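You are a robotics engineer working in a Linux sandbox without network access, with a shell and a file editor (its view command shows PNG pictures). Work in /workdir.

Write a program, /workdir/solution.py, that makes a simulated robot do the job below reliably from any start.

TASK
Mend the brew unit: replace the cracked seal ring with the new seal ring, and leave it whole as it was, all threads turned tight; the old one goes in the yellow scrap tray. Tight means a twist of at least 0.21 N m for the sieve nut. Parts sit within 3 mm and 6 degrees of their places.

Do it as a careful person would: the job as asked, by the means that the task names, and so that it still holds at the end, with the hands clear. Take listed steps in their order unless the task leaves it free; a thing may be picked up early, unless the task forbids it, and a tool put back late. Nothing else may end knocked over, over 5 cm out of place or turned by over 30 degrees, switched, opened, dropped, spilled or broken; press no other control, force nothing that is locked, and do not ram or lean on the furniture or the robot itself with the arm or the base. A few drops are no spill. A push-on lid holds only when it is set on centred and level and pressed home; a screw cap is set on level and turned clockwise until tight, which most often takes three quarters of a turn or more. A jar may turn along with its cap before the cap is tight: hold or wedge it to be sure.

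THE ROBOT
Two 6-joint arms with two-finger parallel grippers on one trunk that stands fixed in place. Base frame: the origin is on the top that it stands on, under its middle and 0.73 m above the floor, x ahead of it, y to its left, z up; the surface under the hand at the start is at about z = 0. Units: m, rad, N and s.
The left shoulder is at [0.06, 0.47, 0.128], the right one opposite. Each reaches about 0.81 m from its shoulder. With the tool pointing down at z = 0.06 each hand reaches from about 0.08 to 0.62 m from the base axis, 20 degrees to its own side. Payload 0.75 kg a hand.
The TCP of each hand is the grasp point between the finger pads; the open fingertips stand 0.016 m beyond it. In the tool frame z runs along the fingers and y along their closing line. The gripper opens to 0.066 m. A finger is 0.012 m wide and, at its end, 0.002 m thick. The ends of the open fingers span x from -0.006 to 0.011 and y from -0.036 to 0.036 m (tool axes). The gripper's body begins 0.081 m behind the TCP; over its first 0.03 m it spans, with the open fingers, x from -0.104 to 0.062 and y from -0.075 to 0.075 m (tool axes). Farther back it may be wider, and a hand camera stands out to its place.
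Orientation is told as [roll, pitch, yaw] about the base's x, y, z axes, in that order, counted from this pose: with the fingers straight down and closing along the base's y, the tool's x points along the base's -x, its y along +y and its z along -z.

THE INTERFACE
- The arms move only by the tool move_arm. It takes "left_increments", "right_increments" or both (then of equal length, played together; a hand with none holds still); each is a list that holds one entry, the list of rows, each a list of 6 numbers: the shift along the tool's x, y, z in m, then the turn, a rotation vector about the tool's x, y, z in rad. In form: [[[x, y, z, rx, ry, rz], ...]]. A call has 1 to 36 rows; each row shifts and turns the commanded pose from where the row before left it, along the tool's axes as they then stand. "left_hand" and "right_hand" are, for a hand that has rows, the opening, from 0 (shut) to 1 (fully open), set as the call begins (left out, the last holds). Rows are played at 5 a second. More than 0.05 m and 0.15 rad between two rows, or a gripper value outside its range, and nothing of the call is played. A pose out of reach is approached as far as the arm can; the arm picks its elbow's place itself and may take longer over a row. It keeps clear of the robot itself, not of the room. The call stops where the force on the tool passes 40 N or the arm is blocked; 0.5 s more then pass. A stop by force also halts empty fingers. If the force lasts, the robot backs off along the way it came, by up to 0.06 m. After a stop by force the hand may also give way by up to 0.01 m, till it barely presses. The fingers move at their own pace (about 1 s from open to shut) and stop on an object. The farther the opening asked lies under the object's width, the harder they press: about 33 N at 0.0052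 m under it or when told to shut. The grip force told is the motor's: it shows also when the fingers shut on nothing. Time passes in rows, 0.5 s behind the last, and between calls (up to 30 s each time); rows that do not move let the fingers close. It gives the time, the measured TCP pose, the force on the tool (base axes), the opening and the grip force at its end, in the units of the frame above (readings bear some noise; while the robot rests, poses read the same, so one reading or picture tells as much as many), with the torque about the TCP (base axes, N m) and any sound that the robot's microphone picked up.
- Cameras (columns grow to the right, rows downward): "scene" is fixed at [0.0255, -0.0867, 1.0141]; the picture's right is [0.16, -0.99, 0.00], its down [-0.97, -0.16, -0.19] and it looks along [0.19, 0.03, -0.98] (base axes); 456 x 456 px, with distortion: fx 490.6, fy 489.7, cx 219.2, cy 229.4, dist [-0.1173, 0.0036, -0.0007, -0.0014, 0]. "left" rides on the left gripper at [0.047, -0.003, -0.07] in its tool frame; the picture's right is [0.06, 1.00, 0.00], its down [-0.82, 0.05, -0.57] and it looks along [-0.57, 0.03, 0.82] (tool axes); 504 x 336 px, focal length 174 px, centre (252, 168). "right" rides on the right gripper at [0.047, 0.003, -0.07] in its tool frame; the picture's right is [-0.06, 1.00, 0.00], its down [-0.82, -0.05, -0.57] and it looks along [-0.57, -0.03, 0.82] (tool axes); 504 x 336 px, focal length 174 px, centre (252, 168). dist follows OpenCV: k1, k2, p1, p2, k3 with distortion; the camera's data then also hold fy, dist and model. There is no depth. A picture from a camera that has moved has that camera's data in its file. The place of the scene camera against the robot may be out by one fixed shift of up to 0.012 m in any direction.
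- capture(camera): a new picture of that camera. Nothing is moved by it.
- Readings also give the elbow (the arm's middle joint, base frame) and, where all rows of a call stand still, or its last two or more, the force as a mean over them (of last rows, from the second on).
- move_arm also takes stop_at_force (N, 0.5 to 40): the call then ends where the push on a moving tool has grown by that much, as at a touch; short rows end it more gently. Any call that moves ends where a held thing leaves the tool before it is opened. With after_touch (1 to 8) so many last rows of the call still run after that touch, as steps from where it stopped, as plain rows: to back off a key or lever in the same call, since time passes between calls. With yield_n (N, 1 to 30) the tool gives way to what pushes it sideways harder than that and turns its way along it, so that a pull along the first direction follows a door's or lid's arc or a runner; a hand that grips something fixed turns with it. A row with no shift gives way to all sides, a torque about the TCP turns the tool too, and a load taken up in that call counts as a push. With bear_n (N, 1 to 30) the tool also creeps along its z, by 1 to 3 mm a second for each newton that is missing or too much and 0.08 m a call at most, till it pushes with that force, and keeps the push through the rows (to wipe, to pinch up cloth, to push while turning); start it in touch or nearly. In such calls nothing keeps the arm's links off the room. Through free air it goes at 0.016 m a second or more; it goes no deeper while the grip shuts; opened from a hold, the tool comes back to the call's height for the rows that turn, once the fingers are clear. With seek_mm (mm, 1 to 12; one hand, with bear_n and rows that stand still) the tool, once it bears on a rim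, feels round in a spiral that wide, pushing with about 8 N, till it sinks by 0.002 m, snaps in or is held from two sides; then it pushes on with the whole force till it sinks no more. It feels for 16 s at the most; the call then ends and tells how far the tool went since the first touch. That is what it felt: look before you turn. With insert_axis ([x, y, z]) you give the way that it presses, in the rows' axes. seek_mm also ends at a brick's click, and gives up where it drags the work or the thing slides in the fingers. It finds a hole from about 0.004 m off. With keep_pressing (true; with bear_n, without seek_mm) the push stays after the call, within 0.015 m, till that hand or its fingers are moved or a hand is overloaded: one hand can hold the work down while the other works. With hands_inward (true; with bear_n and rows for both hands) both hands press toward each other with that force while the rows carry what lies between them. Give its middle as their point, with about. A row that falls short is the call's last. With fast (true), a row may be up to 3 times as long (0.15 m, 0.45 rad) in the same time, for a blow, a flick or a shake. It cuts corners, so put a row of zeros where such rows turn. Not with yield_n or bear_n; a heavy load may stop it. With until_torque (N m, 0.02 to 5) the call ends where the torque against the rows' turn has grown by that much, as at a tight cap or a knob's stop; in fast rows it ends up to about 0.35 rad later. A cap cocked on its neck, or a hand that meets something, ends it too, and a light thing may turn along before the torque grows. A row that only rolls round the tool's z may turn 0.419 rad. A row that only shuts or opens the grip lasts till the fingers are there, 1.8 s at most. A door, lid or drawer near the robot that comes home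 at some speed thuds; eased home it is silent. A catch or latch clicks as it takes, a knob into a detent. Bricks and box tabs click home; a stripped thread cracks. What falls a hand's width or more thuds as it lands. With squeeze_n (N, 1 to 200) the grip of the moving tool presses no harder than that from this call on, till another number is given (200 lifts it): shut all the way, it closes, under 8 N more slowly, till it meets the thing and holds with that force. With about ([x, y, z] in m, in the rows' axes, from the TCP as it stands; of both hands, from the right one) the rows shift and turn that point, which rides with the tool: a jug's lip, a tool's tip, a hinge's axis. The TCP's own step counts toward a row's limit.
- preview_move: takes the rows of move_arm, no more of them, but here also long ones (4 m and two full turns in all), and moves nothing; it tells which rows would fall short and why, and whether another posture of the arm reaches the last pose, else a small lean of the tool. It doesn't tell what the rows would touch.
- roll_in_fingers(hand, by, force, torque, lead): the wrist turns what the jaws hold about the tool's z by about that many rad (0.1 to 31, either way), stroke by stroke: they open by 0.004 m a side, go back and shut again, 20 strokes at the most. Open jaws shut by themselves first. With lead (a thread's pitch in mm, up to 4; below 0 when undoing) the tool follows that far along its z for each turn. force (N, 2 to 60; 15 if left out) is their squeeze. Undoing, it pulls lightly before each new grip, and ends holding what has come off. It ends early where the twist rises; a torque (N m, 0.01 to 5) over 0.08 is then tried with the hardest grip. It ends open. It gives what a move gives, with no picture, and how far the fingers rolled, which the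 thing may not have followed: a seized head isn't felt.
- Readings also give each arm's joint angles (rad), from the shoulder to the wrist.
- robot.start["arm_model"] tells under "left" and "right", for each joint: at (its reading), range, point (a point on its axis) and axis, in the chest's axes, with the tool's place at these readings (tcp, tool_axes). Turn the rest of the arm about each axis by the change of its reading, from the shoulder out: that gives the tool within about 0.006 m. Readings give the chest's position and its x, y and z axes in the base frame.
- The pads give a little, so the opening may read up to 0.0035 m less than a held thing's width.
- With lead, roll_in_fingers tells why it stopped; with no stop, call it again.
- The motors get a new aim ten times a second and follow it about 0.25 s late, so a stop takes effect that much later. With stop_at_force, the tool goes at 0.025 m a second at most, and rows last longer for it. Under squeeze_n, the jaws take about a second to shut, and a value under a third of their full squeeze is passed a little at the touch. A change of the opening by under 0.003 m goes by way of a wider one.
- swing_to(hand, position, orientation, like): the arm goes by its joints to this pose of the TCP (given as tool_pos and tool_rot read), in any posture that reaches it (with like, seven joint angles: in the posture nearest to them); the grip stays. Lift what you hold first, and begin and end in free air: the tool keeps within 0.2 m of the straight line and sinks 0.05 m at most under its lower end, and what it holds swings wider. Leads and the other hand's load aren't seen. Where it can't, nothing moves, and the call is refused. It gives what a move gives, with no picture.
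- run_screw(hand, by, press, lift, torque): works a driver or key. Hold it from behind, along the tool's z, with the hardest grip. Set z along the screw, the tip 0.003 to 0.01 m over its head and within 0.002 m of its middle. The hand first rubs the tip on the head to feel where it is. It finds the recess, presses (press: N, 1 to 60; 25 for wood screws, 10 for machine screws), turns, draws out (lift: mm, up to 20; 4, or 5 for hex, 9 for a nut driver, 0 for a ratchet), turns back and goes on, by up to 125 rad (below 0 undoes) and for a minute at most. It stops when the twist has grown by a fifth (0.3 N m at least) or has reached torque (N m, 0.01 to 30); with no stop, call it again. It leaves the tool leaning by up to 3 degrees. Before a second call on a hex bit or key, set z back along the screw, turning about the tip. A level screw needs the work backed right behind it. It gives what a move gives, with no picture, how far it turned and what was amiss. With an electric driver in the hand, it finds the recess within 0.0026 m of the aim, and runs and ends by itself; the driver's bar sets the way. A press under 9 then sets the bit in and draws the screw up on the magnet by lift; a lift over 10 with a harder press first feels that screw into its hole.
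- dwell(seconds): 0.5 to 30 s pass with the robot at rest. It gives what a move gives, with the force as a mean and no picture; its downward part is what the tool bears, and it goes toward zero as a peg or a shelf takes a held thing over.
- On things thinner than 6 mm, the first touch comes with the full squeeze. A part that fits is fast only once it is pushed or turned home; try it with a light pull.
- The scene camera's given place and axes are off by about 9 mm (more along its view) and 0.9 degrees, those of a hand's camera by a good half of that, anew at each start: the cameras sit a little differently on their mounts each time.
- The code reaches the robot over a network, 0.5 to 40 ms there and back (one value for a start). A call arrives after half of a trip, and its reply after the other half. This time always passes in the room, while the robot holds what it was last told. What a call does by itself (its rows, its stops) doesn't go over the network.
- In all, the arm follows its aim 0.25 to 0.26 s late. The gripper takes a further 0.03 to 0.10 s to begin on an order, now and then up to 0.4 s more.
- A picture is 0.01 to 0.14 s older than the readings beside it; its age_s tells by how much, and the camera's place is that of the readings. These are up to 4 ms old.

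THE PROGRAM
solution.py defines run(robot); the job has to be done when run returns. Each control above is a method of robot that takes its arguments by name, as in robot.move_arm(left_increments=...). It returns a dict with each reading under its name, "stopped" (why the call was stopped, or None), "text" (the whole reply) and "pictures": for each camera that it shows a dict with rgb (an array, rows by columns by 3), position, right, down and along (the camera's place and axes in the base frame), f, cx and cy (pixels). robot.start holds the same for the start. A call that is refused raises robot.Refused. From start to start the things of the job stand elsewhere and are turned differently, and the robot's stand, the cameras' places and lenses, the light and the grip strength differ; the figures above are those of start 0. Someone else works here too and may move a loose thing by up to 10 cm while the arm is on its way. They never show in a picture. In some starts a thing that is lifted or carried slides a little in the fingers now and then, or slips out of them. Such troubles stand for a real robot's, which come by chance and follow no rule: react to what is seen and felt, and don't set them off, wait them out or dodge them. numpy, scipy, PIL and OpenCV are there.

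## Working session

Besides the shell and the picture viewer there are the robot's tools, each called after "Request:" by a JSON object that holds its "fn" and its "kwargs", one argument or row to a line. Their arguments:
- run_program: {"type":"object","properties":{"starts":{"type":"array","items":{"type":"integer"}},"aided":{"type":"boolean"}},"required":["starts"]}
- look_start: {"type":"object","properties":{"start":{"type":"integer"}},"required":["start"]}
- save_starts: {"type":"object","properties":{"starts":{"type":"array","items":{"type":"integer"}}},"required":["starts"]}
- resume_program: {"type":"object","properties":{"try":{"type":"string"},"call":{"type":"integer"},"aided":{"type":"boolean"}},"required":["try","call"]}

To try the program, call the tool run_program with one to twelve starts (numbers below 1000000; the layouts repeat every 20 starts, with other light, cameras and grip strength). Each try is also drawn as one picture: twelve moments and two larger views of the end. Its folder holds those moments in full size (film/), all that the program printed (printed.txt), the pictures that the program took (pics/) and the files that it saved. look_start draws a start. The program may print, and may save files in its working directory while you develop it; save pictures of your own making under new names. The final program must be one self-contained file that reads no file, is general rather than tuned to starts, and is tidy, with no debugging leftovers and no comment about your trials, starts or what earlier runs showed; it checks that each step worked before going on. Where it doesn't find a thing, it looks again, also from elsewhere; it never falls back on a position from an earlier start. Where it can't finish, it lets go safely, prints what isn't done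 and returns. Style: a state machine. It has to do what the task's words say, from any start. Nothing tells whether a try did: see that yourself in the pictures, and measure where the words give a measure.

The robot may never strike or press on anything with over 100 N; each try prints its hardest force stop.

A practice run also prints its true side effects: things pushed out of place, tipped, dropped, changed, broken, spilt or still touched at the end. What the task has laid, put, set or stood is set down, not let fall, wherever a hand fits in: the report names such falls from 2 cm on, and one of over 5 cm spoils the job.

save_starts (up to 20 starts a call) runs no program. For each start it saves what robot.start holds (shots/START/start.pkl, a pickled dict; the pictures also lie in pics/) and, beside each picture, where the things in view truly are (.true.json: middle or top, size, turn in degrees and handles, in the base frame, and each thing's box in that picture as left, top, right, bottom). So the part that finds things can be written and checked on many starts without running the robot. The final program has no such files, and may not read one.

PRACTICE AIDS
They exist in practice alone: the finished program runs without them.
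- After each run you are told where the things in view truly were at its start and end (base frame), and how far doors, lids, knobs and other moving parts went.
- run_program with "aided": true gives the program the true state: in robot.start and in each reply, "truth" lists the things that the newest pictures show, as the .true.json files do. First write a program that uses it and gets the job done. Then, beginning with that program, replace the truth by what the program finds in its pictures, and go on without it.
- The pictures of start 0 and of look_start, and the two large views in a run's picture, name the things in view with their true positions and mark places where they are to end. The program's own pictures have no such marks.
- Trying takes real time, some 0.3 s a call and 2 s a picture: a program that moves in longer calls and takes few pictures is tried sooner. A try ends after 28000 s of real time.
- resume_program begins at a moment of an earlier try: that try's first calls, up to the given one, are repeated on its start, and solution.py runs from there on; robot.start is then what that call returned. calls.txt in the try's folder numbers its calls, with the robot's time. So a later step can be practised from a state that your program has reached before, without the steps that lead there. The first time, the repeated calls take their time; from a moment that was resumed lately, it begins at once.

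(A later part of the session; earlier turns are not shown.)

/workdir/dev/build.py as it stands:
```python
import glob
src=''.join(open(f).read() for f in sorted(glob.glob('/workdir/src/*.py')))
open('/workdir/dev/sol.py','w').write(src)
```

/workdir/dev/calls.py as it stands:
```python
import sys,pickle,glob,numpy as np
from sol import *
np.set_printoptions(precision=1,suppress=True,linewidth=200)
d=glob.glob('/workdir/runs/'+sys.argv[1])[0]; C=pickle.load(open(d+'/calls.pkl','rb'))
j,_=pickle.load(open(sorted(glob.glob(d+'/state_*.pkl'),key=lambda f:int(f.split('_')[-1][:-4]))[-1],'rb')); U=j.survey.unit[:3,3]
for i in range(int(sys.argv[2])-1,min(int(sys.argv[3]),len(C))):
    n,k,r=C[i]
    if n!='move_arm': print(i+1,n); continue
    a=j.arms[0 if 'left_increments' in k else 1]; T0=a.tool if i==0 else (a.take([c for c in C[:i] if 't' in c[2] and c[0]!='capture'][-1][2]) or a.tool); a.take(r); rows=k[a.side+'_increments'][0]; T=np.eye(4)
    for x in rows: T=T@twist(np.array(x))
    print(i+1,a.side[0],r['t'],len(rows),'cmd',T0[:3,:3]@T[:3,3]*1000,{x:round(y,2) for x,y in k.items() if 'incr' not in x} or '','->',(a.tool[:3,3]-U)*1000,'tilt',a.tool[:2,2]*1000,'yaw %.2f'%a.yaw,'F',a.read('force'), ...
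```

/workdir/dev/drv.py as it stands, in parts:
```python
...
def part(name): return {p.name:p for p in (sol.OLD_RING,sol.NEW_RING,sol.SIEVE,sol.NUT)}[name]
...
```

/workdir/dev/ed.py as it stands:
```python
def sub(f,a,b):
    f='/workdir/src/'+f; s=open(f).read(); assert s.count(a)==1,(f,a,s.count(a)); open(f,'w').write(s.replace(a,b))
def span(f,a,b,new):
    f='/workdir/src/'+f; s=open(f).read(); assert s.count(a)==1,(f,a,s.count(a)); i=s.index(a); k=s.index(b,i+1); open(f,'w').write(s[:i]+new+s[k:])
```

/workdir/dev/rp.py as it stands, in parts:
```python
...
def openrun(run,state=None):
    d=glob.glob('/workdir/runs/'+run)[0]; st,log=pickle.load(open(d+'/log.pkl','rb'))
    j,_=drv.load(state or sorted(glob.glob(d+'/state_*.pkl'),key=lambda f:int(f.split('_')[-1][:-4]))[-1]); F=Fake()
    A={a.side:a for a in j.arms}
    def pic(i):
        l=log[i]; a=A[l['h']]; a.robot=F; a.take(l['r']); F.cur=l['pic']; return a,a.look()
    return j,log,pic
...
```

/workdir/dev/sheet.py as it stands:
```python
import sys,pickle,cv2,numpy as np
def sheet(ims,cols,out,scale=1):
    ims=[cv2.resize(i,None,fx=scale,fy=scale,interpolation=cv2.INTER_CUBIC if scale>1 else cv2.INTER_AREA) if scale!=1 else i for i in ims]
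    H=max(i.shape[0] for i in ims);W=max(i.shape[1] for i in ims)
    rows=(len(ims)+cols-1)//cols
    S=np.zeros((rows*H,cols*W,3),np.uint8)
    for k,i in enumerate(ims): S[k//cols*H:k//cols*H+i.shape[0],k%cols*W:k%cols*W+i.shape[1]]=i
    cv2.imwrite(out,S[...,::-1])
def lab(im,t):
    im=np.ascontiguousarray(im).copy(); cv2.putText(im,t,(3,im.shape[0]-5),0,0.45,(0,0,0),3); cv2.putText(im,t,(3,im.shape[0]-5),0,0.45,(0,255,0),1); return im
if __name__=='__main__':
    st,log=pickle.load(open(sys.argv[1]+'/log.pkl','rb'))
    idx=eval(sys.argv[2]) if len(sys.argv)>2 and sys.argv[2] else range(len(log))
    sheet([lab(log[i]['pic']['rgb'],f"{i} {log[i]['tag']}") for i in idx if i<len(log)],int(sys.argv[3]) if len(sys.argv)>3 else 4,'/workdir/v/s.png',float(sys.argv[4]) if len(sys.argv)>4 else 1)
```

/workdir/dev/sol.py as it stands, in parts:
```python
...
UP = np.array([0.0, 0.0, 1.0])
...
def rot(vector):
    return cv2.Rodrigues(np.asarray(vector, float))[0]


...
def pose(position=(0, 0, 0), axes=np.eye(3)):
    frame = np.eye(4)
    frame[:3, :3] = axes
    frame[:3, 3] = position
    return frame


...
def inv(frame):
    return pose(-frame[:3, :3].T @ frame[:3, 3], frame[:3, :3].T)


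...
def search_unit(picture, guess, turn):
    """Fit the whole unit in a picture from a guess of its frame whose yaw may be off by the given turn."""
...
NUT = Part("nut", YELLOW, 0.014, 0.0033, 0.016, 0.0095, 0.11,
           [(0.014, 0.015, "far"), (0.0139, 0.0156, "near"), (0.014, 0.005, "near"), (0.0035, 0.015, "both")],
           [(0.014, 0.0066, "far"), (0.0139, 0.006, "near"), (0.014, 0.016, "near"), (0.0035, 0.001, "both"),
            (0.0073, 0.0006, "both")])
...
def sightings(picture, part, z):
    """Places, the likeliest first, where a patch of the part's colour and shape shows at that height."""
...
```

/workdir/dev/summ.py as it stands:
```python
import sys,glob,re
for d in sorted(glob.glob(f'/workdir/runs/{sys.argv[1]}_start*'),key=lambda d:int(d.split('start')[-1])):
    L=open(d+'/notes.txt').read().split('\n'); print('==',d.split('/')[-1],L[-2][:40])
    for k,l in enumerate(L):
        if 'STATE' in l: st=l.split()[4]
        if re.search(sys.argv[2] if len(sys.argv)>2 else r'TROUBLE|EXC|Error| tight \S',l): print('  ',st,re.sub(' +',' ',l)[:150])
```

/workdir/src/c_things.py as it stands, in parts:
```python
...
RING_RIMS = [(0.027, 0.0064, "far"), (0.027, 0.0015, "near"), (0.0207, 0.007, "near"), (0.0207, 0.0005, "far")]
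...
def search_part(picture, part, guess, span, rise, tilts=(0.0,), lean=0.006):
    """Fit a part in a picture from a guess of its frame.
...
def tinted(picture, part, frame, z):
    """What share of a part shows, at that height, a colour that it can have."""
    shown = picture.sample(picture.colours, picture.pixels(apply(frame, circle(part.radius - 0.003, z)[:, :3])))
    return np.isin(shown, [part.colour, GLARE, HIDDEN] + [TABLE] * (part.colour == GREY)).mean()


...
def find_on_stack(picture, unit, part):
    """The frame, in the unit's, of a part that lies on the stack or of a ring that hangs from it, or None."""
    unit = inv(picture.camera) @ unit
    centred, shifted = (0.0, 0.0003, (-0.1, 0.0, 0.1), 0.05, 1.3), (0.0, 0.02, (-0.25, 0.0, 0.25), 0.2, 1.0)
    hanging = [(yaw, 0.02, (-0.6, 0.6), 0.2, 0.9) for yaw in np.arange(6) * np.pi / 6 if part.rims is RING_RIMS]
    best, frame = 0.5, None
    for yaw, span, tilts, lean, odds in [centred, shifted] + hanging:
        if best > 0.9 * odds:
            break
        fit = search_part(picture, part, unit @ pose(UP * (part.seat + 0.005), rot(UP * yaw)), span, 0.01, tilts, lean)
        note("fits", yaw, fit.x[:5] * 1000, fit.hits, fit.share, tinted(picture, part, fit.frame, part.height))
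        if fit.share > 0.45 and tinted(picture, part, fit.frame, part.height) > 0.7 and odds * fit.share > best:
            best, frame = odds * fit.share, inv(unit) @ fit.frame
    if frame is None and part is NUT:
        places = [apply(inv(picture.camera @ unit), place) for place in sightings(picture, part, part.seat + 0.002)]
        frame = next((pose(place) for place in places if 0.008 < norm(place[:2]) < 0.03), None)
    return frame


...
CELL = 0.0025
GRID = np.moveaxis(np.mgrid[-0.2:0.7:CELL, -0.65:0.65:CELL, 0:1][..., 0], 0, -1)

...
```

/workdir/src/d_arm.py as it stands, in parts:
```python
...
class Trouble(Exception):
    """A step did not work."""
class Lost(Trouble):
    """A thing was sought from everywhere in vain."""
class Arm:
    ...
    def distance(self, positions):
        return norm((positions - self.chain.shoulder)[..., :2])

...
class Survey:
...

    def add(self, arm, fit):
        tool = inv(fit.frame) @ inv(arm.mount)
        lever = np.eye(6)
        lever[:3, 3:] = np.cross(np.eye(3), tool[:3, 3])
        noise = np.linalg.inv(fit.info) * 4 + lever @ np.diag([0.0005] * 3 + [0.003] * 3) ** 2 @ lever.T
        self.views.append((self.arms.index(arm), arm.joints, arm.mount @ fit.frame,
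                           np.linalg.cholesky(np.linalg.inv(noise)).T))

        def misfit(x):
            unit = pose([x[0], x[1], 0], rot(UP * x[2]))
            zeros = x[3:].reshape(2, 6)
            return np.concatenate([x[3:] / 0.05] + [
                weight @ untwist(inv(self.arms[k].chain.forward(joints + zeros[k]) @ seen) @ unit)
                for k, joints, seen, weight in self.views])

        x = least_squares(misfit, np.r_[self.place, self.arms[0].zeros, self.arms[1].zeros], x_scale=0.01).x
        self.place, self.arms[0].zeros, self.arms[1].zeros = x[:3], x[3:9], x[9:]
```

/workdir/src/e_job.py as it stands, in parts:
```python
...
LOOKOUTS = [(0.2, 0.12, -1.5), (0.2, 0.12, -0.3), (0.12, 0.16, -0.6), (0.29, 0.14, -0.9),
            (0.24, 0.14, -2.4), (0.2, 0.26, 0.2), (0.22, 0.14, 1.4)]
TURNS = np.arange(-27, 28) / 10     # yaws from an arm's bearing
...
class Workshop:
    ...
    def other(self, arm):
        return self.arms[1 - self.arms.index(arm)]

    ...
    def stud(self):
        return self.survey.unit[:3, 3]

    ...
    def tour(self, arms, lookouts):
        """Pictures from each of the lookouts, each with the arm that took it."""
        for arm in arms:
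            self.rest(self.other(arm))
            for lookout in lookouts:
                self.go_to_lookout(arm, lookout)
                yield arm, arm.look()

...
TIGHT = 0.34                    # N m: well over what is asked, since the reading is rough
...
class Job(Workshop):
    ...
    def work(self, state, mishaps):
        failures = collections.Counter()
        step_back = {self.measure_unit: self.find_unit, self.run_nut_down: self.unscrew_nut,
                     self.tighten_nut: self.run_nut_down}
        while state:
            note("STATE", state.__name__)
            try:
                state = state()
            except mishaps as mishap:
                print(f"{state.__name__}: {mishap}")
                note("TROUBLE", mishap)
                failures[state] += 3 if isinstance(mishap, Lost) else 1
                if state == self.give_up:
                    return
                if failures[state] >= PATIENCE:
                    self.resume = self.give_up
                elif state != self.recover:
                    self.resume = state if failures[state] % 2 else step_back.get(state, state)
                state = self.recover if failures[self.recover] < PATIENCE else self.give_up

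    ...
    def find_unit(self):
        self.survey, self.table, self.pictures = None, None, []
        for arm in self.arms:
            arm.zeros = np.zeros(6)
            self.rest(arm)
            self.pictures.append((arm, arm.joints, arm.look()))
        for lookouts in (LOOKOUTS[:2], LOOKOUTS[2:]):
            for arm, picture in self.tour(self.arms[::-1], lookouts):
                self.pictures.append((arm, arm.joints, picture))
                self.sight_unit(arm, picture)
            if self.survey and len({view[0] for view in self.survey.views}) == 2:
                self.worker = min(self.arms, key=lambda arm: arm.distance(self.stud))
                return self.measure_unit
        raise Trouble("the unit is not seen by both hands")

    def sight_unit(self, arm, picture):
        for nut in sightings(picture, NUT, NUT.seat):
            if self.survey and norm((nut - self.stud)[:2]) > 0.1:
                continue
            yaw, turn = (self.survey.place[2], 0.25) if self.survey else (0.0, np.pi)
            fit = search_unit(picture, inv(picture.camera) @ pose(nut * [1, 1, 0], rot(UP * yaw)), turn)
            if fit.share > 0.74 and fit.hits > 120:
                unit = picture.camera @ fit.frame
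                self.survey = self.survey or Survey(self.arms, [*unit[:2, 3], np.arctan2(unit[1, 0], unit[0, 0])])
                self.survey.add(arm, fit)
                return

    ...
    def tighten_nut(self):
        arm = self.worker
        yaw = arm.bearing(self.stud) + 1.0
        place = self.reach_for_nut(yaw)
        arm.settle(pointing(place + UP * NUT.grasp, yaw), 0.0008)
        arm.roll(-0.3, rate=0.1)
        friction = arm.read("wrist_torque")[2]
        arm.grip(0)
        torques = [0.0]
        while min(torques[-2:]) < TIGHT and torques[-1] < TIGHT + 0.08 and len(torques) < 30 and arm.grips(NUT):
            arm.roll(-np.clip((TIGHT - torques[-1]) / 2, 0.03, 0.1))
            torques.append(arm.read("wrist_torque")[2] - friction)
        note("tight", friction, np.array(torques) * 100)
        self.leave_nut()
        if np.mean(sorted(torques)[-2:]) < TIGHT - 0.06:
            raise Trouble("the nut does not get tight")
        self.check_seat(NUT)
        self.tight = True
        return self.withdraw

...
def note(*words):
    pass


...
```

Request:
{"fn": "run_program", "kwargs": {
  "starts": [31,32,33,34,35,36,37,38],
  "aided": true
}}

```text
start 31: the program ran to its end; ended at 528 s after 305 calls; force stops 0; side effects: none; picture: runs/042_start31/film.png
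truly, at the start (base frame, m): new seal ring middle [0.218, -0.059, 0.004], turned -147.0 degrees; shower sieve middle [0.31, 0.14, 0.105], turned -90.0 degrees; sieve nut middle [0.31, 0.14, 0.118], turned -90.0 degrees; cracked seal ring middle [0.31, 0.14, 0.096], turned -90.0 degrees; yellow scrap tray top [0.418, -0.157, 0.004], turned -93.0 degrees; leaflet middle [0.562, 0.146, 0.133], turned -86.0 degrees; scrap tray middle [0.418, -0.157, 0.013], turned -93.0 degrees
truly, at the end (base frame, m): new seal ring middle [0.31, 0.14, 0.096], turned -167.0 degrees; shower sieve middle [0.31, 0.14, 0.105], turned -77.0 degrees; sieve nut middle [0.31, 0.14, 0.118], turned -16.0 degrees; cracked seal ring middle [0.416, -0.161, 0.008], turned -18.0 degrees; yellow scrap tray top [0.416, -0.159, 0.004], turned -92.0 degrees; scrap tray middle [0.416, -0.159, 0.013], turned -92.0 degrees; leaflet middle [0.562, 0.146, 0.133], turned -86.0 degrees
scrap_old_ring: the cracked ring is not in the hand
scrap_old_ring: the cracked ring is not in the hand
tighten_nut: the nut does not get tight
The brew unit is mended.

start 32: the program ran to its end; ended at 617 s after 338 calls; force stops 0; side effects: none; picture: runs/042_start32/film.png
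truly, at the start (base frame, m): new seal ring middle [0.194, 0.011, 0.004], turned -10.0 degrees; shower sieve middle [0.31, 0.14, 0.105], turned -90.0 degrees; sieve nut middle [0.31, 0.14, 0.118], turned -90.0 degrees; cracked seal ring middle [0.31, 0.14, 0.096], turned -90.0 degrees; yellow scrap tray top [0.319, -0.083, 0.004], turned -93.0 degrees; leaflet middle [0.597, 0.141, 0.133], turned -85.0 degrees; scrap tray middle [0.319, -0.083, 0.013], turned -93.0 degrees
truly, at the end (base frame, m): new seal ring middle [0.31, 0.14, 0.096], turned 1.0 degrees; shower sieve middle [0.31, 0.14, 0.105], turned 37.0 degrees; sieve nut middle [0.31, 0.14, 0.118], turned 83.0 degrees; cracked seal ring middle [0.32, -0.078, 0.008], turned -102.0 degrees; yellow scrap tray top [0.319, -0.083, 0.004], turned -93.0 degrees; scrap tray middle [0.319, -0.083, 0.013], turned -93.0 degrees
seat_sieve: the sieve is not in the hand
start_nut: the nut is not in the hand
The brew unit is mended.

start 33: the program ran to its end; ended at 542 s after 327 calls; force stops 0; side effects: none; picture: runs/042_start33/film.png
truly, at the start (base frame, m): new seal ring middle [0.047, -0.145, 0.004], turned -160.0 degrees; shower sieve middle [0.21, 0.04, 0.105], turned -90.0 degrees; sieve nut middle [0.21, 0.04, 0.118], turned -90.0 degrees; cracked seal ring middle [0.21, 0.04, 0.096], turned -90.0 degrees; yellow scrap tray top [0.254, -0.231, 0.004], turned -97.0 degrees; scrap tray middle [0.254, -0.231, 0.013], turned -97.0 degrees; notepad middle [0.47, 0.47, 0.004], turned -83.0 degrees; leaflet middle [0.463, -0.09, 0.133], turned -92.0 degrees
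truly, at the end (base frame, m): new seal ring middle [0.21, 0.04, 0.096], turned -128.0 degrees; shower sieve middle [0.209, 0.04, 0.105], turned -103.0 degrees; sieve nut middle [0.21, 0.04, 0.118], turned 132.0 degrees; cracked seal ring middle [0.254, -0.233, 0.008], turned -99.0 degrees; yellow scrap tray top [0.254, -0.231, 0.004], turned -97.0 degrees; scrap tray middle [0.254, -0.231, 0.013], turned -97.0 degrees; leaflet middle [0.463, -0.09, 0.133], turned -92.0 degrees; notepad middle [0.47, 0.47, 0.004], turned -83.0 degrees
scrap_old_ring: the cracked ring is not in the hand
start_nut: the nut is not in the hand
tighten_nut: the nut does not sit in its place
The brew unit is mended.

start 34: the program ran to its end; ended at 699 s after 354 calls; force stops 0; side effects: none; picture: runs/042_start34/film.png
truly, at the start (base frame, m): new seal ring middle [0.128, -0.017, 0.004], turned 4.0 degrees; shower sieve middle [0.31, 0.14, 0.105], turned -90.0 degrees; sieve nut middle [0.31, 0.14, 0.118], turned -90.0 degrees; cracked seal ring middle [0.31, 0.14, 0.096], turned -90.0 degrees; yellow scrap tray top [0.377, -0.127, 0.004], turned -101.0 degrees; scrap tray middle [0.377, -0.127, 0.013], turned -101.0 degrees; leaflet middle [0.618, 0.135, 0.133], turned -97.0 degrees
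truly, at the end (base frame, m): new seal ring middle [0.31, 0.141, 0.096], turned 12.0 degrees; shower sieve middle [0.31, 0.14, 0.105], turned -81.0 degrees; sieve nut middle [0.302, 0.666, 0.013], turned -48.0 degrees; cracked seal ring middle [0.373, -0.126, 0.008], turned 75.0 degrees; yellow scrap tray top [0.378, -0.124, 0.004], turned -101.0 degrees; scrap tray middle [0.378, -0.124, 0.013], turned -101.0 degrees
park_nut: the nut is not in the hand
start_nut: the nut is not in the hand
start_nut: the nut is not in the hand
start_nut: the nut is nowhere to be seen
start_nut: the nut is nowhere to be seen
start_nut: the nut is nowhere to be seen
Not done: the nut is not tightened

start 35: the program ran to its end; ended at 519 s after 299 calls; force stops 0; side effects: none; picture: runs/042_start35/film.png
truly, at the start (base frame, m): new seal ring middle [0.124, -0.066, 0.004], turned 78.0 degrees; shower sieve middle [0.26, 0.14, 0.105], turned -90.0 degrees; sieve nut middle [0.26, 0.14, 0.118], turned -90.0 degrees; cracked seal ring middle [0.26, 0.14, 0.096], turned -90.0 degrees; yellow scrap tray top [0.225, -0.216, 0.004], turned -122.0 degrees; leaflet middle [0.517, 0.099, 0.133], turned -92.0 degrees; scrap tray middle [0.225, -0.216, 0.013], turned -122.0 degrees
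truly, at the end (base frame, m): new seal ring middle [0.26, 0.141, 0.096], turned 92.0 degrees; shower sieve middle [0.26, 0.139, 0.105], turned 135.0 degrees; sieve nut middle [0.26, 0.14, 0.118], turned 121.0 degrees; cracked seal ring middle [0.226, -0.22, 0.008], turned -103.0 degrees; yellow scrap tray top [0.225, -0.216, 0.004], turned -122.0 degrees; scrap tray middle [0.225, -0.216, 0.013], turned -122.0 degrees; leaflet middle [0.517, 0.099, 0.133], turned -92.0 degrees
park_sieve: the sieve is not in the hand
seat_new_ring: the new ring is not in the hand
The brew unit is mended.

start 36: the program ran to its end; ended at 500 s after 289 calls; force stops 0; side effects: none; picture: runs/042_start36/film.png
truly, at the start (base frame, m): new seal ring middle [0.179, -0.128, 0.004], turned 125.0 degrees; shower sieve middle [0.26, 0.14, 0.105], turned -90.0 degrees; sieve nut middle [0.26, 0.14, 0.118], turned -90.0 degrees; cracked seal ring middle [0.26, 0.14, 0.096], turned -90.0 degrees; yellow scrap tray top [0.347, -0.201, 0.004], turned -71.0 degrees; leaflet middle [0.532, 0.147, 0.133], turned -81.0 degrees; scrap tray middle [0.347, -0.201, 0.013], turned -71.0 degrees
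truly, at the end (base frame, m): new seal ring middle [0.26, 0.14, 0.096], turned -171.0 degrees; shower sieve middle [0.26, 0.141, 0.105], turned -89.0 degrees; sieve nut middle [0.26, 0.14, 0.118], turned 11.0 degrees; cracked seal ring middle [0.349, -0.2, 0.008], turned 50.0 degrees; yellow scrap tray top [0.348, -0.2, 0.004], turned -71.0 degrees; scrap tray middle [0.348, -0.2, 0.013], turned -71.0 degrees; leaflet middle [0.532, 0.147, 0.133], turned -81.0 degrees
scrap_old_ring: the cracked ring is not in the hand
The brew unit is mended.

start 37: the program ran to its end; ended at 505 s after 287 calls; force stops 0; side effects: none; picture: runs/042_start37/film.png
truly, at the start (base frame, m): new seal ring middle [0.163, -0.195, 0.004], turned -9.0 degrees; shower sieve middle [0.26, 0.14, 0.105], turned -90.0 degrees; sieve nut middle [0.26, 0.14, 0.118], turned -90.0 degrees; cracked seal ring middle [0.26, 0.14, 0.096], turned -90.0 degrees; yellow scrap tray top [0.314, -0.144, 0.004], turned -126.0 degrees; scrap tray middle [0.314, -0.144, 0.013], turned -126.0 degrees; leaflet middle [0.554, 0.033, 0.133], turned -83.0 degrees
truly, at the end (base frame, m): new seal ring middle [0.26, 0.139, 0.096], turned 157.0 degrees; shower sieve middle [0.26, 0.139, 0.105], turned -91.0 degrees; sieve nut middle [0.26, 0.14, 0.118], turned -79.0 degrees; cracked seal ring middle [0.315, -0.146, 0.008], turned -95.0 degrees; yellow scrap tray top [0.314, -0.144, 0.004], turned -126.0 degrees; scrap tray middle [0.314, -0.144, 0.013], turned -126.0 degrees
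scrap_old_ring: the cracked ring is not in the hand
The brew unit is mended.

start 38: the program ran to its end; ended at 957 s after 491 calls; force stops 0; side effects: none; picture: runs/042_start38/film.png
truly, at the start (base frame, m): new seal ring middle [0.244, -0.11, 0.004], turned -13.0 degrees; shower sieve middle [0.31, 0.14, 0.105], turned -90.0 degrees; sieve nut middle [0.31, 0.14, 0.118], turned -90.0 degrees; cracked seal ring middle [0.31, 0.14, 0.096], turned -90.0 degrees; yellow scrap tray top [0.385, -0.185, 0.004], turned -70.0 degrees; scrap tray middle [0.385, -0.185, 0.013], turned -70.0 degrees; leaflet middle [0.542, 0.164, 0.133], turned -73.0 degrees
truly, at the end (base frame, m): new seal ring middle [0.31, 0.14, 0.096], turned -16.0 degrees; shower sieve middle [0.31, 0.14, 0.105], turned 107.0 degrees; sieve nut middle [0.31, 0.14, 0.118], turned -10.0 degrees; cracked seal ring middle [0.38, -0.194, 0.008], turned -140.0 degrees; yellow scrap tray top [0.384, -0.198, 0.004], turned -69.0 degrees; scrap tray middle [0.384, -0.198, 0.013], turned -69.0 degrees; leaflet middle [0.542, 0.164, 0.133], turned -73.0 degrees
find_unit: the unit is not seen by both hands
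find_unit: the unit is not seen by both hands
find_unit: the unit is not seen by both hands
find_unit: the unit is not seen by both hands
park_sieve: the sieve is not in the hand
scrap_old_ring: the cracked ring is not in the hand
scrap_old_ring: the cracked ring is not in the hand
The brew unit is mended.
```

```bash
cd /workdir/dev; python3 summ.py 042 ' tight \S' | cut -c1-200; grep -B4 "TROUBLE the nut does not sit" ../runs/042_start33/notes.txt | sed 's/  */ /g' | cut -c1-130; grep "INJ\|nut(" ../runs/042_start34/notes.txt | sed 's/  */ /g' | cut -c1-130 | tail -12; grep "tray(" ../runs/042_start38/notes.txt | sed 's/  */ /g' | cut -c1-170; cat > t19.py <<'E'
from rp import *
j,log,pic=openrun('042_start38'); ims=[]
for a in j.arms: print(a.zeros*100); a.z=a.zeros; a.zeros=np.zeros(6)
for i in range(2,16):
    a,p=pic(i); S=sightings(p,NUT,NUT.seat); r=[]
    for nut in S:
        fit=search_unit(p,inv(p.camera)@pose(nut*[1,1,0]),np.pi); u=p.camera@fit.frame; r.append((nut[:2]*1000,fit.hits,round(fit.share,2),round(np.arctan2(u[1,0],u[0,0]),2)))
    print(i,a.side,*r); ims.append(lab(p.rgb[:250,50:450],f'{i} {a.side}'))
sheet(ims[:8],4,'/tmp/s.png')
E
python3 t19.py | sed 's/array\|np.float64//g'
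```

```text
== 042_start31 c305 p51 t528 END 
   tighten_nut c282 p47 t501 tight -0.03 [ 0. 44.] 
   tighten_nut c298 p48 t519 tight 0.01 [ 0. 40. 39.] 
== 042_start32 c338 p54 t616 END 
   tighten_nut c331 p51 t607 tight -0.03 [ 0. 24. 25. 27. 38. 36.] 
== 042_start33 c327 p54 t541 END 
   tighten_nut c299 p49 t508 tight 0.01 [ 0. 19. 27. 32. 28. 33. 39. 43.] 
   tighten_nut c320 p51 t532 tight 0.01 [ 0. 20. -5. 25. 33. 43.] 
== 042_start34 c354 p103 t698 END 
== 042_start35 c299 p49 t519 END 
   tighten_nut c292 p46 t509 tight -0.01 [ 0. 37. 40.] 
== 042_start36 c289 p49 t500 END 
   tighten_nut c282 p46 t490 tight 0.0 [ 0. 30. 36. 35.] 
== 042_start37 c287 p48 t504 END 
   tighten_nut c280 p45 t495 tight 0.03 [ 0. 29. 27. 20. 4. 13. 27. 36. 40.] 
== 042_start38 c491 p119 t956 END 
   tighten_nut c484 p116 t947 tight 0.03 [ 0. 41. 40.] 
c303 p50 t513 unit [-0.3 -0.4 0.3] 0.91 
c303 p50 t513 fits 0.0 [ 0.1 -0.2 -5.1 -15.8 -9.7] 41 0.62 1.0 
c303 p50 t513 fits 0.0 [ 4.1 -0.5 -8.5 -51.7 -71.3] 55 0.85 1.0 
c303 p50 t513 stack nut [ 4.8 -1. 106.6 -51.7 -71.3] 
c303 p50 t513 TROUBLE the nut does not sit in its place 
c13 p5 t29 STATE measure_unit | new(128, -17, 4, 0) sieve(310, 140, 105, 0) nut(310, 140, 118, 0) old(310, 140, 96, 0) tray(377, -
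c61 p10 t124 INJECT nut [311.4 220.4 133.1] 
c70 p11 t138 lying nut [312.5 220. ] 0.86 [ -0. 0.2 100. ] | nut(306, 224, 8, 0)
c171 p34 t304 INJECT nut [310.3 245.9 61.4] 
c180 p35 t319 lying nut [310. 247.5] 0.95 [ -0.1 0.1 100. ] | nut(305, 251, 8, 0)
c182 p36 t324 lying nut [309.9 247.1] -0.6 [ -0. 0.1 100. ] | nut(384, 246, 8, 0)
c191 p37 t340 INJECT nut [351.4 190.6 154.8] 
c200 p38 t352 unit [-0. 0.4 0. ] 0.93 | nut(302, 666, 13, 90)
c35 p15 t87 TROUBLE the unit is not seen by both hands | new(244, -110, 4, 0) sieve(310, 140, 105, 0) nut(310, 140, 118, 0) old(310, 140, 96, 0) tray(385, -185, 13, 0)
c304 p86 t622 lying cracked ring [ 377.5 -197.5] 0.98 [ -0.2 0. 100. ] | old(378, -185, 8, 0) tray(382, -191, 13, 0)
c312 p88 t636 lay cracked ring [ 382.5 -205. 4. ] 0.09 -0.1 0.01 | old(381, -190, 135, 5) tray(385, -195, 13, 0)
c320 p90 t646 lying cracked ring [ 385. -207.5] 0.92 [ 0.4 0.4 100. ] | old(380, -194, 8, 0) tray(384, -198, 13, 0)
[-0.6 -0.7  0.2  4.3  1.1 -5.9]
[-5.8 -2.  -1.2  6.6  7.8  4.7]
2 right (([292.5, 167.5]), 162, (0.73), (0.08)) (([ 302.5, -135. ]), 64, (0.25), (-1.82)) (([ 382.5, -175. ]), 57, (0.25), (-1.97))
3 right (([ 292.5, -122.5]), 60, (0.23), (-1.95))
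4 left (([320. , 142.5]), 187, (0.92), (0.06)) (([310., -45.]), 112, (0.55), (-3.08))
5 left (([320., 145.]), 205, (0.93), (0.06)) (([357.5, 372.5]), 67, (0.34), (2.22))
6 right (([442.5,  57.5]), 94, (0.42), (3.03)) (([ 265. , -132.5]), 80, (0.38), (-2.37))
7 right (([ 325. , -147.5]), 59, (0.23), (-1.83)) (([ 367.5, -125. ]), 63, (0.29), (0.47)) (([465., 260.]), 95, (0.43), (2.69))
8 right (([ 327.5, -145. ]), 65, (0.28), (-2.16))
9 right (([ 317.5, -222.5]), 40, (0.23), (-2.5))
10 right (([ 312.5, -115. ]), 64, (0.26), (-1.87))
11 left (([327.5, 145. ]), 125, (0.56), (0.02)) (([335., 390.]), 59, (0.29), (2.04))
12 left (([320., 140.]), 232, (0.9), (0.06)) (([490. , 242.5]), 75, (0.35), (-0.77)) (([420. , 267.5]), 69, (0.27), (-0.66)) (([405. , -97.5]), 84, (0.49), (0.39))
13 left (([317.5, 142.5]), 220, (0.91), (0.05))
14 left (([500. , 247.5]), 98, (0.44), (1.29)) (([412.5, 282.5]), 81, (0.36), (1.96)) (([525. , 572.5]), 115, (0.61), (1.79)) (([365. , 412.5]), 57, (0.28), (0.03))
15 left (([320., 145.]), 154, (0.89), (0.06))
```

View /tmp/s.png

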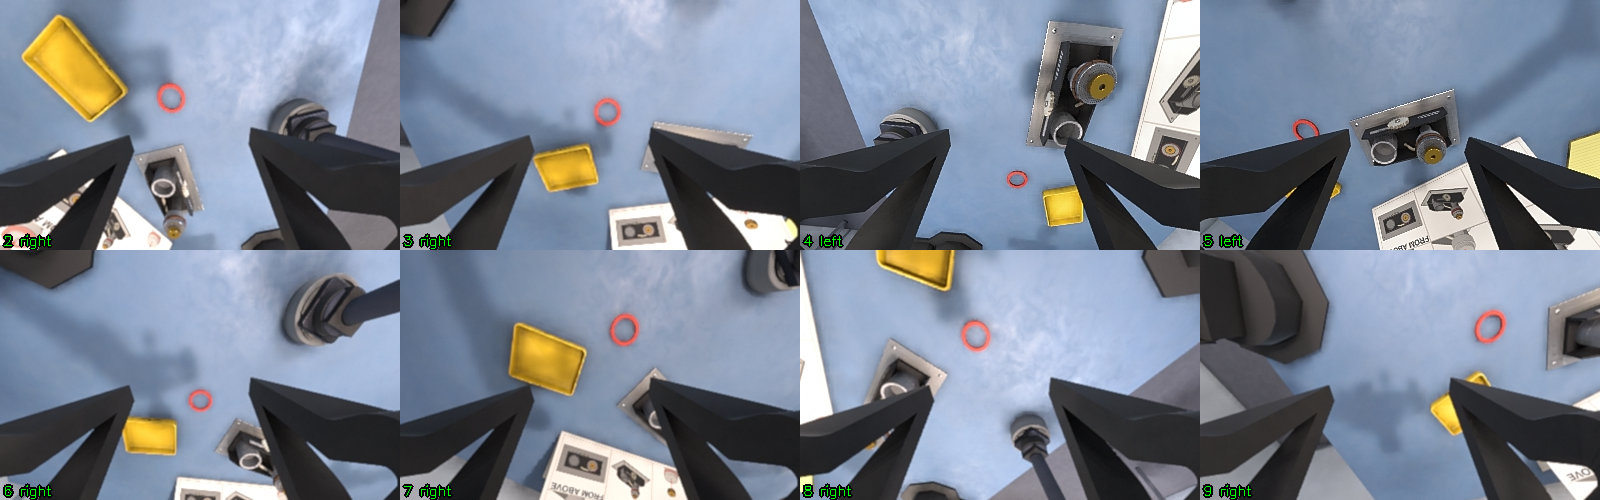

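```bash
cd /workdir/dev; cat > /tmp/e.py <<'E'
import sys; sys.path.insert(0,'/workdir/dev')
from ed import *
span('e_job.py','            for arm, picture in self.tour(self.arms[::-1], lookouts):','        for nut in sightings(picture, NUT','''            for arm, picture in self.tour(self.arms, lookouts):
                self.sight_unit(arm, picture)
            if self.survey:
                self.worker = min(self.arms, key=lambda arm: arm.distance(self.stud))
                return self.face_unit
        raise Lost("the unit is nowhere to be seen")

    def face_unit(self):
        """Let each hand see the unit, twice if it can."""
        for arm in (self.other(self.worker), self.worker):
            x, y = max(self.stud[0], LOOKOUTS[0][0]), self.stud[1] * np.sign(arm.chain.shoulder[1])
            for back, yaw in ((0.19, -1.57), (0.13, -1.57), (0.16, -1.3), (0.16, -1.85)):
                if self.survey.count(arm) < 2:
                    self.sight_unit(*next(self.tour([arm], [(x, y + back, yaw)])))
            if not self.survey.count(arm):
                raise Trouble(f"the {arm.side} camera does not make out the unit")
        return self.measure_unit

    def sight_unit(self, arm, picture):
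        self.pictures.append((arm, arm.joints, picture))
''')
sub('e_job.py','''        step_back = {self.measure_unit: self.find_unit, self.run_nut_down: self.unscrew_nut,
                     self.tighten_nut: self.run_nut_down}''','''        step_back = {self.face_unit: self.find_unit, self.measure_unit: self.find_unit,
                     self.run_nut_down: self.unscrew_nut, self.tighten_nut: self.run_nut_down}''')
sub('e_job.py','''            if fit.share > 0.74 and fit.hits > 120:''','''            note("sight", arm.side, fit.share, fit.hits)
            if fit.share > 0.74 and fit.hits > 120:''')
sub('d_arm.py','''    def add(self, arm, fit):''','''    def count(self, arm):
        return sum(self.arms[view[0]] is arm for view in self.views)

    def add(self, arm, fit):''')
sub('e_job.py','if np.mean(sorted(torques)[-2:]) < TIGHT - 0.06:','if max(torques) < TIGHT - 0.04:')
sub('e_job.py','(0.2, 0.26, 0.2), (0.22, 0.14, 1.4)]','(0.2, 0.26, 0.2), (0.28, 0.6, 1.0), (0.22, 0.14, 1.4)]')
sub('c_things.py','-0.65:0.65:CELL','-0.85:0.85:CELL')
span('c_things.py','    centred, shifted = ','    if frame is None and part is NUT:','''    # Ways to lie: yaw, how far off the axis and below the seat, tilts about y and about x, and the odds.
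    ways = [(0.0, 0.0003, 0.01, (-0.1, 0.0, 0.1), 0.05, 1.3), (0.0, 0.02, 0.002, (-0.25, 0.0, 0.25), 0.2, 1.0)]
    if part.rims is RING_RIMS:
        ways += [(yaw, 0.02, 0.01, (-0.6, 0.6), 0.2, 0.9) for yaw in np.arange(6) * np.pi / 6]
    best, frame = 0.5, None
    for yaw, span, sag, tilts, lean, odds in ways:
        if best > 0.9 * odds:
            break
        fit = search_part(picture, part, unit @ pose(UP * (part.seat + 0.005), rot(UP * yaw)), span, 0.01, tilts, lean)
        note("fits", yaw, fit.x[:5] * 1000, fit.hits, fit.share, tinted(picture, part, fit.frame, part.height))
        lying = inv(unit) @ fit.frame
        likely = fit.share > 0.45 and lying[2, 3] > part.seat - sag and tinted(picture, part, fit.frame, part.height) > 0.7
        if likely and odds * fit.share > best:
            best, frame = odds * fit.share, lying
''')
E
python3 /tmp/e.py; python3 build.py
```

```text
(no output)
```

Request:
{"fn": "run_program", "kwargs": {
  "starts": [34,38,39,40,41,43,44,45],
  "aided": true
}}

```text
start 34: the program ran to its end; ended at 697 s after 378 calls; force stops 0; side effects: none; picture: runs/043_start34/film.png
truly, at the start (base frame, m): new seal ring middle [0.128, -0.017, 0.004], turned 4.0 degrees; shower sieve middle [0.31, 0.14, 0.105], turned -90.0 degrees; sieve nut middle [0.31, 0.14, 0.118], turned -90.0 degrees; cracked seal ring middle [0.31, 0.14, 0.096], turned -90.0 degrees; yellow scrap tray top [0.377, -0.127, 0.004], turned -101.0 degrees; scrap tray middle [0.377, -0.127, 0.013], turned -101.0 degrees; leaflet middle [0.618, 0.135, 0.133], turned -97.0 degrees
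truly, at the end (base frame, m): new seal ring middle [0.31, 0.14, 0.096], turned 11.0 degrees; shower sieve middle [0.31, 0.14, 0.105], turned -61.0 degrees; sieve nut middle [0.31, 0.14, 0.118], turned 13.0 degrees; cracked seal ring middle [0.374, -0.127, 0.008], turned 88.0 degrees; yellow scrap tray top [0.376, -0.127, 0.004], turned -101.0 degrees; scrap tray middle [0.376, -0.127, 0.013], turned -101.0 degrees
park_nut: the nut is not in the hand
start_nut: the nut is not in the hand
start_nut: the nut is not in the hand
The brew unit is mended.

start 38: the program ran to its end; ended at 528 s after 308 calls; force stops 0; side effects: none; picture: runs/043_start38/film.png
truly, at the start (base frame, m): new seal ring middle [0.244, -0.11, 0.004], turned -13.0 degrees; shower sieve middle [0.31, 0.14, 0.105], turned -90.0 degrees; sieve nut middle [0.31, 0.14, 0.118], turned -90.0 degrees; cracked seal ring middle [0.31, 0.14, 0.096], turned -90.0 degrees; yellow scrap tray top [0.385, -0.185, 0.004], turned -70.0 degrees; scrap tray middle [0.385, -0.185, 0.013], turned -70.0 degrees; leaflet middle [0.542, 0.164, 0.133], turned -73.0 degrees
truly, at the end (base frame, m): new seal ring middle [0.31, 0.14, 0.096], turned 36.0 degrees; shower sieve middle [0.31, 0.139, 0.105], turned -80.0 degrees; sieve nut middle [0.31, 0.14, 0.118], turned -10.0 degrees; cracked seal ring middle [0.382, -0.183, 0.008], turned -88.0 degrees; yellow scrap tray top [0.383, -0.185, 0.004], turned -70.0 degrees; scrap tray middle [0.383, -0.185, 0.013], turned -70.0 degrees; leaflet middle [0.542, 0.164, 0.133], turned -73.0 degrees
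park_sieve: the sieve is not in the hand
scrap_old_ring: the cracked ring is not in the hand
scrap_old_ring: the cracked ring is not in the hand
The brew unit is mended.

start 39: the program ran to its end; ended at 503 s after 290 calls; force stops 0; side effects: none; picture: runs/043_start39/film.png
truly, at the start (base frame, m): new seal ring middle [0.036, -0.111, 0.004], turned -168.0 degrees; shower sieve middle [0.21, 0.04, 0.105], turned -90.0 degrees; sieve nut middle [0.21, 0.04, 0.118], turned -90.0 degrees; cracked seal ring middle [0.21, 0.04, 0.096], turned -90.0 degrees; yellow scrap tray top [0.324, -0.221, 0.004], turned -74.0 degrees; scrap tray middle [0.324, -0.221, 0.013], turned -74.0 degrees; leaflet middle [0.524, 0.022, 0.133], turned -87.0 degrees
truly, at the end (base frame, m): new seal ring middle [0.211, 0.04, 0.096], turned -113.0 degrees; shower sieve middle [0.21, 0.04, 0.105], turned -91.0 degrees; sieve nut middle [0.21, 0.04, 0.118], turned -126.0 degrees; cracked seal ring middle [0.321, -0.226, 0.008], turned -92.0 degrees; yellow scrap tray top [0.323, -0.225, 0.004], turned -74.0 degrees; scrap tray middle [0.323, -0.225, 0.013], turned -74.0 degrees; notepad middle [0.47, 0.47, 0.004], turned -83.0 degrees
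The brew unit is mended.

start 40: the program ran to its end; ended at 530 s after 311 calls; force stops 0; side effects: none; picture: runs/043_start40/film.png
truly, at the start (base frame, m): new seal ring middle [0.178, -0.146, 0.004], turned 31.0 degrees; shower sieve middle [0.26, 0.09, 0.105], turned -90.0 degrees; sieve nut middle [0.26, 0.09, 0.118], turned -90.0 degrees; cracked seal ring middle [0.26, 0.09, 0.096], turned -90.0 degrees; yellow scrap tray top [0.299, -0.226, 0.004], turned -71.0 degrees; scrap tray middle [0.299, -0.226, 0.013], turned -71.0 degrees; leaflet middle [0.547, 0.077, 0.133], turned -86.0 degrees
truly, at the end (base frame, m): new seal ring middle [0.26, 0.089, 0.096], turned 24.0 degrees; shower sieve middle [0.259, 0.09, 0.105], turned -85.0 degrees; sieve nut middle [0.26, 0.09, 0.118], turned 16.0 degrees; cracked seal ring middle [0.297, -0.228, 0.008], turned -102.0 degrees; yellow scrap tray top [0.3, -0.226, 0.004], turned -71.0 degrees; scrap tray middle [0.3, -0.226, 0.013], turned -71.0 degrees; leaflet middle [0.547, 0.077, 0.133], turned -86.0 degrees
seat_sieve: the sieve is not in the hand
The brew unit is mended.

start 41: the program ran to its end; ended at 468 s after 262 calls; force stops 0; side effects: none; picture: runs/043_start41/film.png
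truly, at the start (base frame, m): new seal ring middle [0.056, -0.171, 0.004], turned -69.0 degrees; shower sieve middle [0.21, 0.14, 0.105], turned -90.0 degrees; sieve nut middle [0.21, 0.14, 0.118], turned -90.0 degrees; cracked seal ring middle [0.21, 0.14, 0.096], turned -90.0 degrees; yellow scrap tray top [0.288, -0.131, 0.004], turned -83.0 degrees; leaflet middle [0.503, 0.071, 0.133], turned -96.0 degrees; scrap tray middle [0.288, -0.131, 0.013], turned -83.0 degrees
truly, at the end (base frame, m): new seal ring middle [0.21, 0.14, 0.096], turned -70.0 degrees; shower sieve middle [0.21, 0.14, 0.105], turned 61.0 degrees; sieve nut middle [0.21, 0.14, 0.118], turned 9.0 degrees; cracked seal ring middle [0.287, -0.132, 0.008], turned -103.0 degrees; yellow scrap tray top [0.288, -0.131, 0.004], turned -83.0 degrees; scrap tray middle [0.288, -0.131, 0.013], turned -83.0 degrees; leaflet middle [0.503, 0.071, 0.133], turned -96.0 degrees
park_nut: the nut is not in the hand
park_sieve: the sieve is not in the hand
The brew unit is mended.

start 43: the program ran to its end; ended at 632 s after 355 calls; force stops 0; side effects: none; picture: runs/043_start43/film.png
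truly, at the start (base frame, m): new seal ring middle [0.16, -0.044, 0.004], turned 23.0 degrees; shower sieve middle [0.31, 0.09, 0.105], turned -90.0 degrees; sieve nut middle [0.31, 0.09, 0.118], turned -90.0 degrees; cracked seal ring middle [0.31, 0.09, 0.096], turned -90.0 degrees; yellow scrap tray top [0.323, -0.271, 0.004], turned -78.0 degrees; scrap tray middle [0.323, -0.271, 0.013], turned -78.0 degrees; leaflet middle [0.611, 0.132, 0.133], turned -96.0 degrees
truly, at the end (base frame, m): new seal ring middle [0.31, 0.09, 0.096], turned 22.0 degrees; shower sieve middle [0.31, 0.09, 0.105], turned -85.0 degrees; sieve nut middle [0.31, 0.09, 0.118], turned 11.0 degrees; cracked seal ring middle [0.319, -0.275, 0.008], turned 14.0 degrees; yellow scrap tray top [0.322, -0.274, 0.004], turned -79.0 degrees; scrap tray middle [0.322, -0.274, 0.013], turned -79.0 degrees
park_sieve: the sieve is not in the hand
scrap_old_ring: the cracked ring is not in the hand
seat_sieve: the sieve is not in the hand
The brew unit is mended.

start 44: the program ran to its end; ended at 599 s after 360 calls; force stops 0; side effects: none; picture: runs/043_start44/film.png
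truly, at the start (base frame, m): new seal ring middle [0.158, -0.167, 0.004], turned 19.0 degrees; shower sieve middle [0.31, 0.14, 0.105], turned -90.0 degrees; sieve nut middle [0.31, 0.14, 0.118], turned -90.0 degrees; cracked seal ring middle [0.31, 0.14, 0.096], turned -90.0 degrees; yellow scrap tray top [0.379, -0.155, 0.004], turned -69.0 degrees; scrap tray middle [0.379, -0.155, 0.013], turned -69.0 degrees; leaflet middle [0.574, 0.193, 0.133], turned -105.0 degrees
truly, at the end (base frame, m): new seal ring middle [0.31, 0.14, 0.096], turned 10.0 degrees; shower sieve middle [0.309, 0.14, 0.105], turned -101.0 degrees; sieve nut middle [0.31, 0.14, 0.118], turned 14.0 degrees; cracked seal ring middle [0.377, -0.161, 0.008], turned -83.0 degrees; yellow scrap tray top [0.379, -0.158, 0.004], turned -68.0 degrees; scrap tray middle [0.379, -0.158, 0.013], turned -68.0 degrees; leaflet middle [0.574, 0.193, 0.133], turned -105.0 degrees
scrap_old_ring: the cracked ring is not in the hand
scrap_old_ring: the cracked ring is not in the hand
scrap_old_ring: the cracked ring is not in the hand
seat_new_ring: the new ring is not in the hand
The brew unit is mended.

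start 45: the program ran to its end; ended at 540 s after 307 calls; force stops 0; side effects: none; picture: runs/043_start45/film.png
truly, at the start (base frame, m): new seal ring middle [0.026, -0.26, 0.004], turned -112.0 degrees; shower sieve middle [0.16, 0.09, 0.105], turned -90.0 degrees; sieve nut middle [0.16, 0.09, 0.118], turned -90.0 degrees; cracked seal ring middle [0.16, 0.09, 0.096], turned -90.0 degrees; yellow scrap tray top [0.211, -0.247, 0.004], turned -87.0 degrees; notepad middle [0.42, 0.52, 0.004], turned -83.0 degrees; scrap tray middle [0.211, -0.247, 0.013], turned -87.0 degrees; leaflet middle [0.35, 0.158, 0.133], turned -86.0 degrees
truly, at the end (base frame, m): new seal ring middle [0.16, 0.09, 0.096], turned -167.0 degrees; shower sieve middle [0.16, 0.09, 0.105], turned -90.0 degrees; sieve nut middle [0.16, 0.09, 0.118], turned 17.0 degrees; cracked seal ring middle [0.212, -0.249, 0.008], turned -113.0 degrees; yellow scrap tray top [0.211, -0.247, 0.004], turned -87.0 degrees; leaflet middle [0.35, 0.158, 0.133], turned -86.0 degrees; scrap tray middle [0.211, -0.247, 0.013], turned -87.0 degrees; notepad middle [0.42, 0.52, 0.004], turned -83.0 degrees
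The brew unit is mended.
```

```bash
cd /workdir/dev; grep -A6 " lay cracked" ../runs/043_start39/notes.txt | tail -7 | sed 's/  */ /g' | cut -c1-170; n=$(grep " lay cracked" ../runs/043_start39/notes.txt | tail -1 | sed 's/^c\([0-9]*\).*/\1/'); python3 calls.py 043_start39 $n $((n+8)) | sed 's/  */ /g' | cut -c1-150; grep -h " sight " ../runs/043*/notes.txt | awk '$6>0.6{printf "%s:%s ",substr($5,1,1),$6}'; echo; for d in ../runs/043*; do grep -A4 " lay cracked" $d/notes.txt | grep " set " | tail -1| sed 's/  */ /g' | cut -c1-100; done
```

```text
c115 p20 t218 lay cracked ring [ 327.5 -220. 4. ] -0.05 0.0 0.01 | old(323, -227, 140, 0)
c117 p21 t221 held cracked ring [ 1.1 -0.1 -0.6] 95 0.92 [ 1. -0.1 -0.4 -0.9 9.9] 95 | old(324, -221, 48, 1)
c117 p21 t221 ground [21 3 0 0 0 0 24] 
c119 p21 t225 set [-0.5 0.7 1. 5.3 0.3 2.8] [3.1, 2.2, 12.0] 
c123 p22 t228 lying cracked ring [ 327.5 -222.5] 0.95 [ -0.7 0.1 100. ] | old(321, -226, 8, 0) tray(323, -225, 13, 0)
c123 p22 t228 STATE seat_new_ring 
c123 p22 t228 pick new ring right [ 35.3 -111.1 0. ] [0. 0. 1.] -0.97 0.0 0.01 
115 capture
116 r 221.2 11 cmd [ 3.1 3.3 -94.2] -> [ 117.8 -257.8 65.5] tilt [2. 7.5] yaw -0.05 F [-4.6, -2.2, 1.0] 0.03 w 0.0525 
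117 capture
118 r 222.9 6 cmd [ -2.5 -4.3 -35.1] -> [ 115.8 -259.1 32.9] tilt [ 0.8 -6.9] yaw -0.05 F [1.3, 0.3, 3.8] -0.04 w 0.0525 
119 r 224.7 6 cmd [ 1.5 -0.1 -8.3] -> [ 116.3 -257.9 25.4] tilt [-1. 5.3] yaw -0.05 F [3.1, 2.2, 12.0] 0.02 w 0.0525 
120 r 225.6 1 cmd [0. 0. 0.] {'squeeze_n': 200, 'right_hand': 0.92} -> [ 116. -257.5 25.5] tilt [-0.9 7.4] yaw -0.05 F [-2.1, -1.6, 6.4] 0.02 w 0.0609
121 r 227.3 6 cmd [-0.1 4. 47.3] -> [ 113.7 -259.2 60.6] tilt [-8.7 2. ] yaw -0.04 F [1.5, 1.4, -5.1] 0.09 w 0.0609 
122 r 228.0 1 cmd [0. 0. 0.] {'squeeze_n': 200, 'right_hand': 1.0} -> [ 114. -258.6 61.7] tilt [-6.5 4. ] yaw -0.04 F [0.5, 1.7, -4.9] 0.08 w 0.0661 
123 capture
l:0.91 l:0.95 r:0.84 r:0.88 l:0.9 l:0.92 r:0.73 r:0.8 r:0.83 l:0.88 l:0.94 r:0.79 r:0.88 l:0.85 l:0.92 r:0.89 r:0.89 l:0.92 l:0.9 r:0.85 r:0.95 l:0.86 r:0.82 r:0.81 l:0.76 l:0.87 l:0.91 r:0.8 r:0.86 l:0.9 l:0.94 r:0.85 r:0.93 
c127 p24 t244 set [ 0.1 -0.5 2.3 1.2 1.4 1.5] [-3.0, -2.5, 5.4] 
c161 p27 t280 set [ 0. 0.1 1.2 0.1 -3.3 4.9] [0.4, 0.1, 6.1] 
c119 p21 t225 set [-0.5 0.7 1. 5.3 0.3 2.8] [3.1, 2.2, 12.0] 
c131 p22 t240 set [-0.9 0.7 -0.8 0.6 2.8 10.1] [-0.8, -1.0, 5.0] 
c121 p19 t232 set [-1. -0.3 -0.5 -3. 1.1 2.7] [0.6, -0.4, 2.4] 
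c146 p24 t274 set [ 0. 0.9 2. 3.5 -1.4 7.3] [-0.9, 1.7, 12.6] 
c196 p33 t333 set [-0.1 0.1 -0.7 2. 1.7 -3.1] [3.4, 2.0, 5.2] 
c120 p21 t235 set [ 0.9 0.5 -0.2 0.1 -2.6 -2.7] [1.0, 0.0, 4.1] 
```

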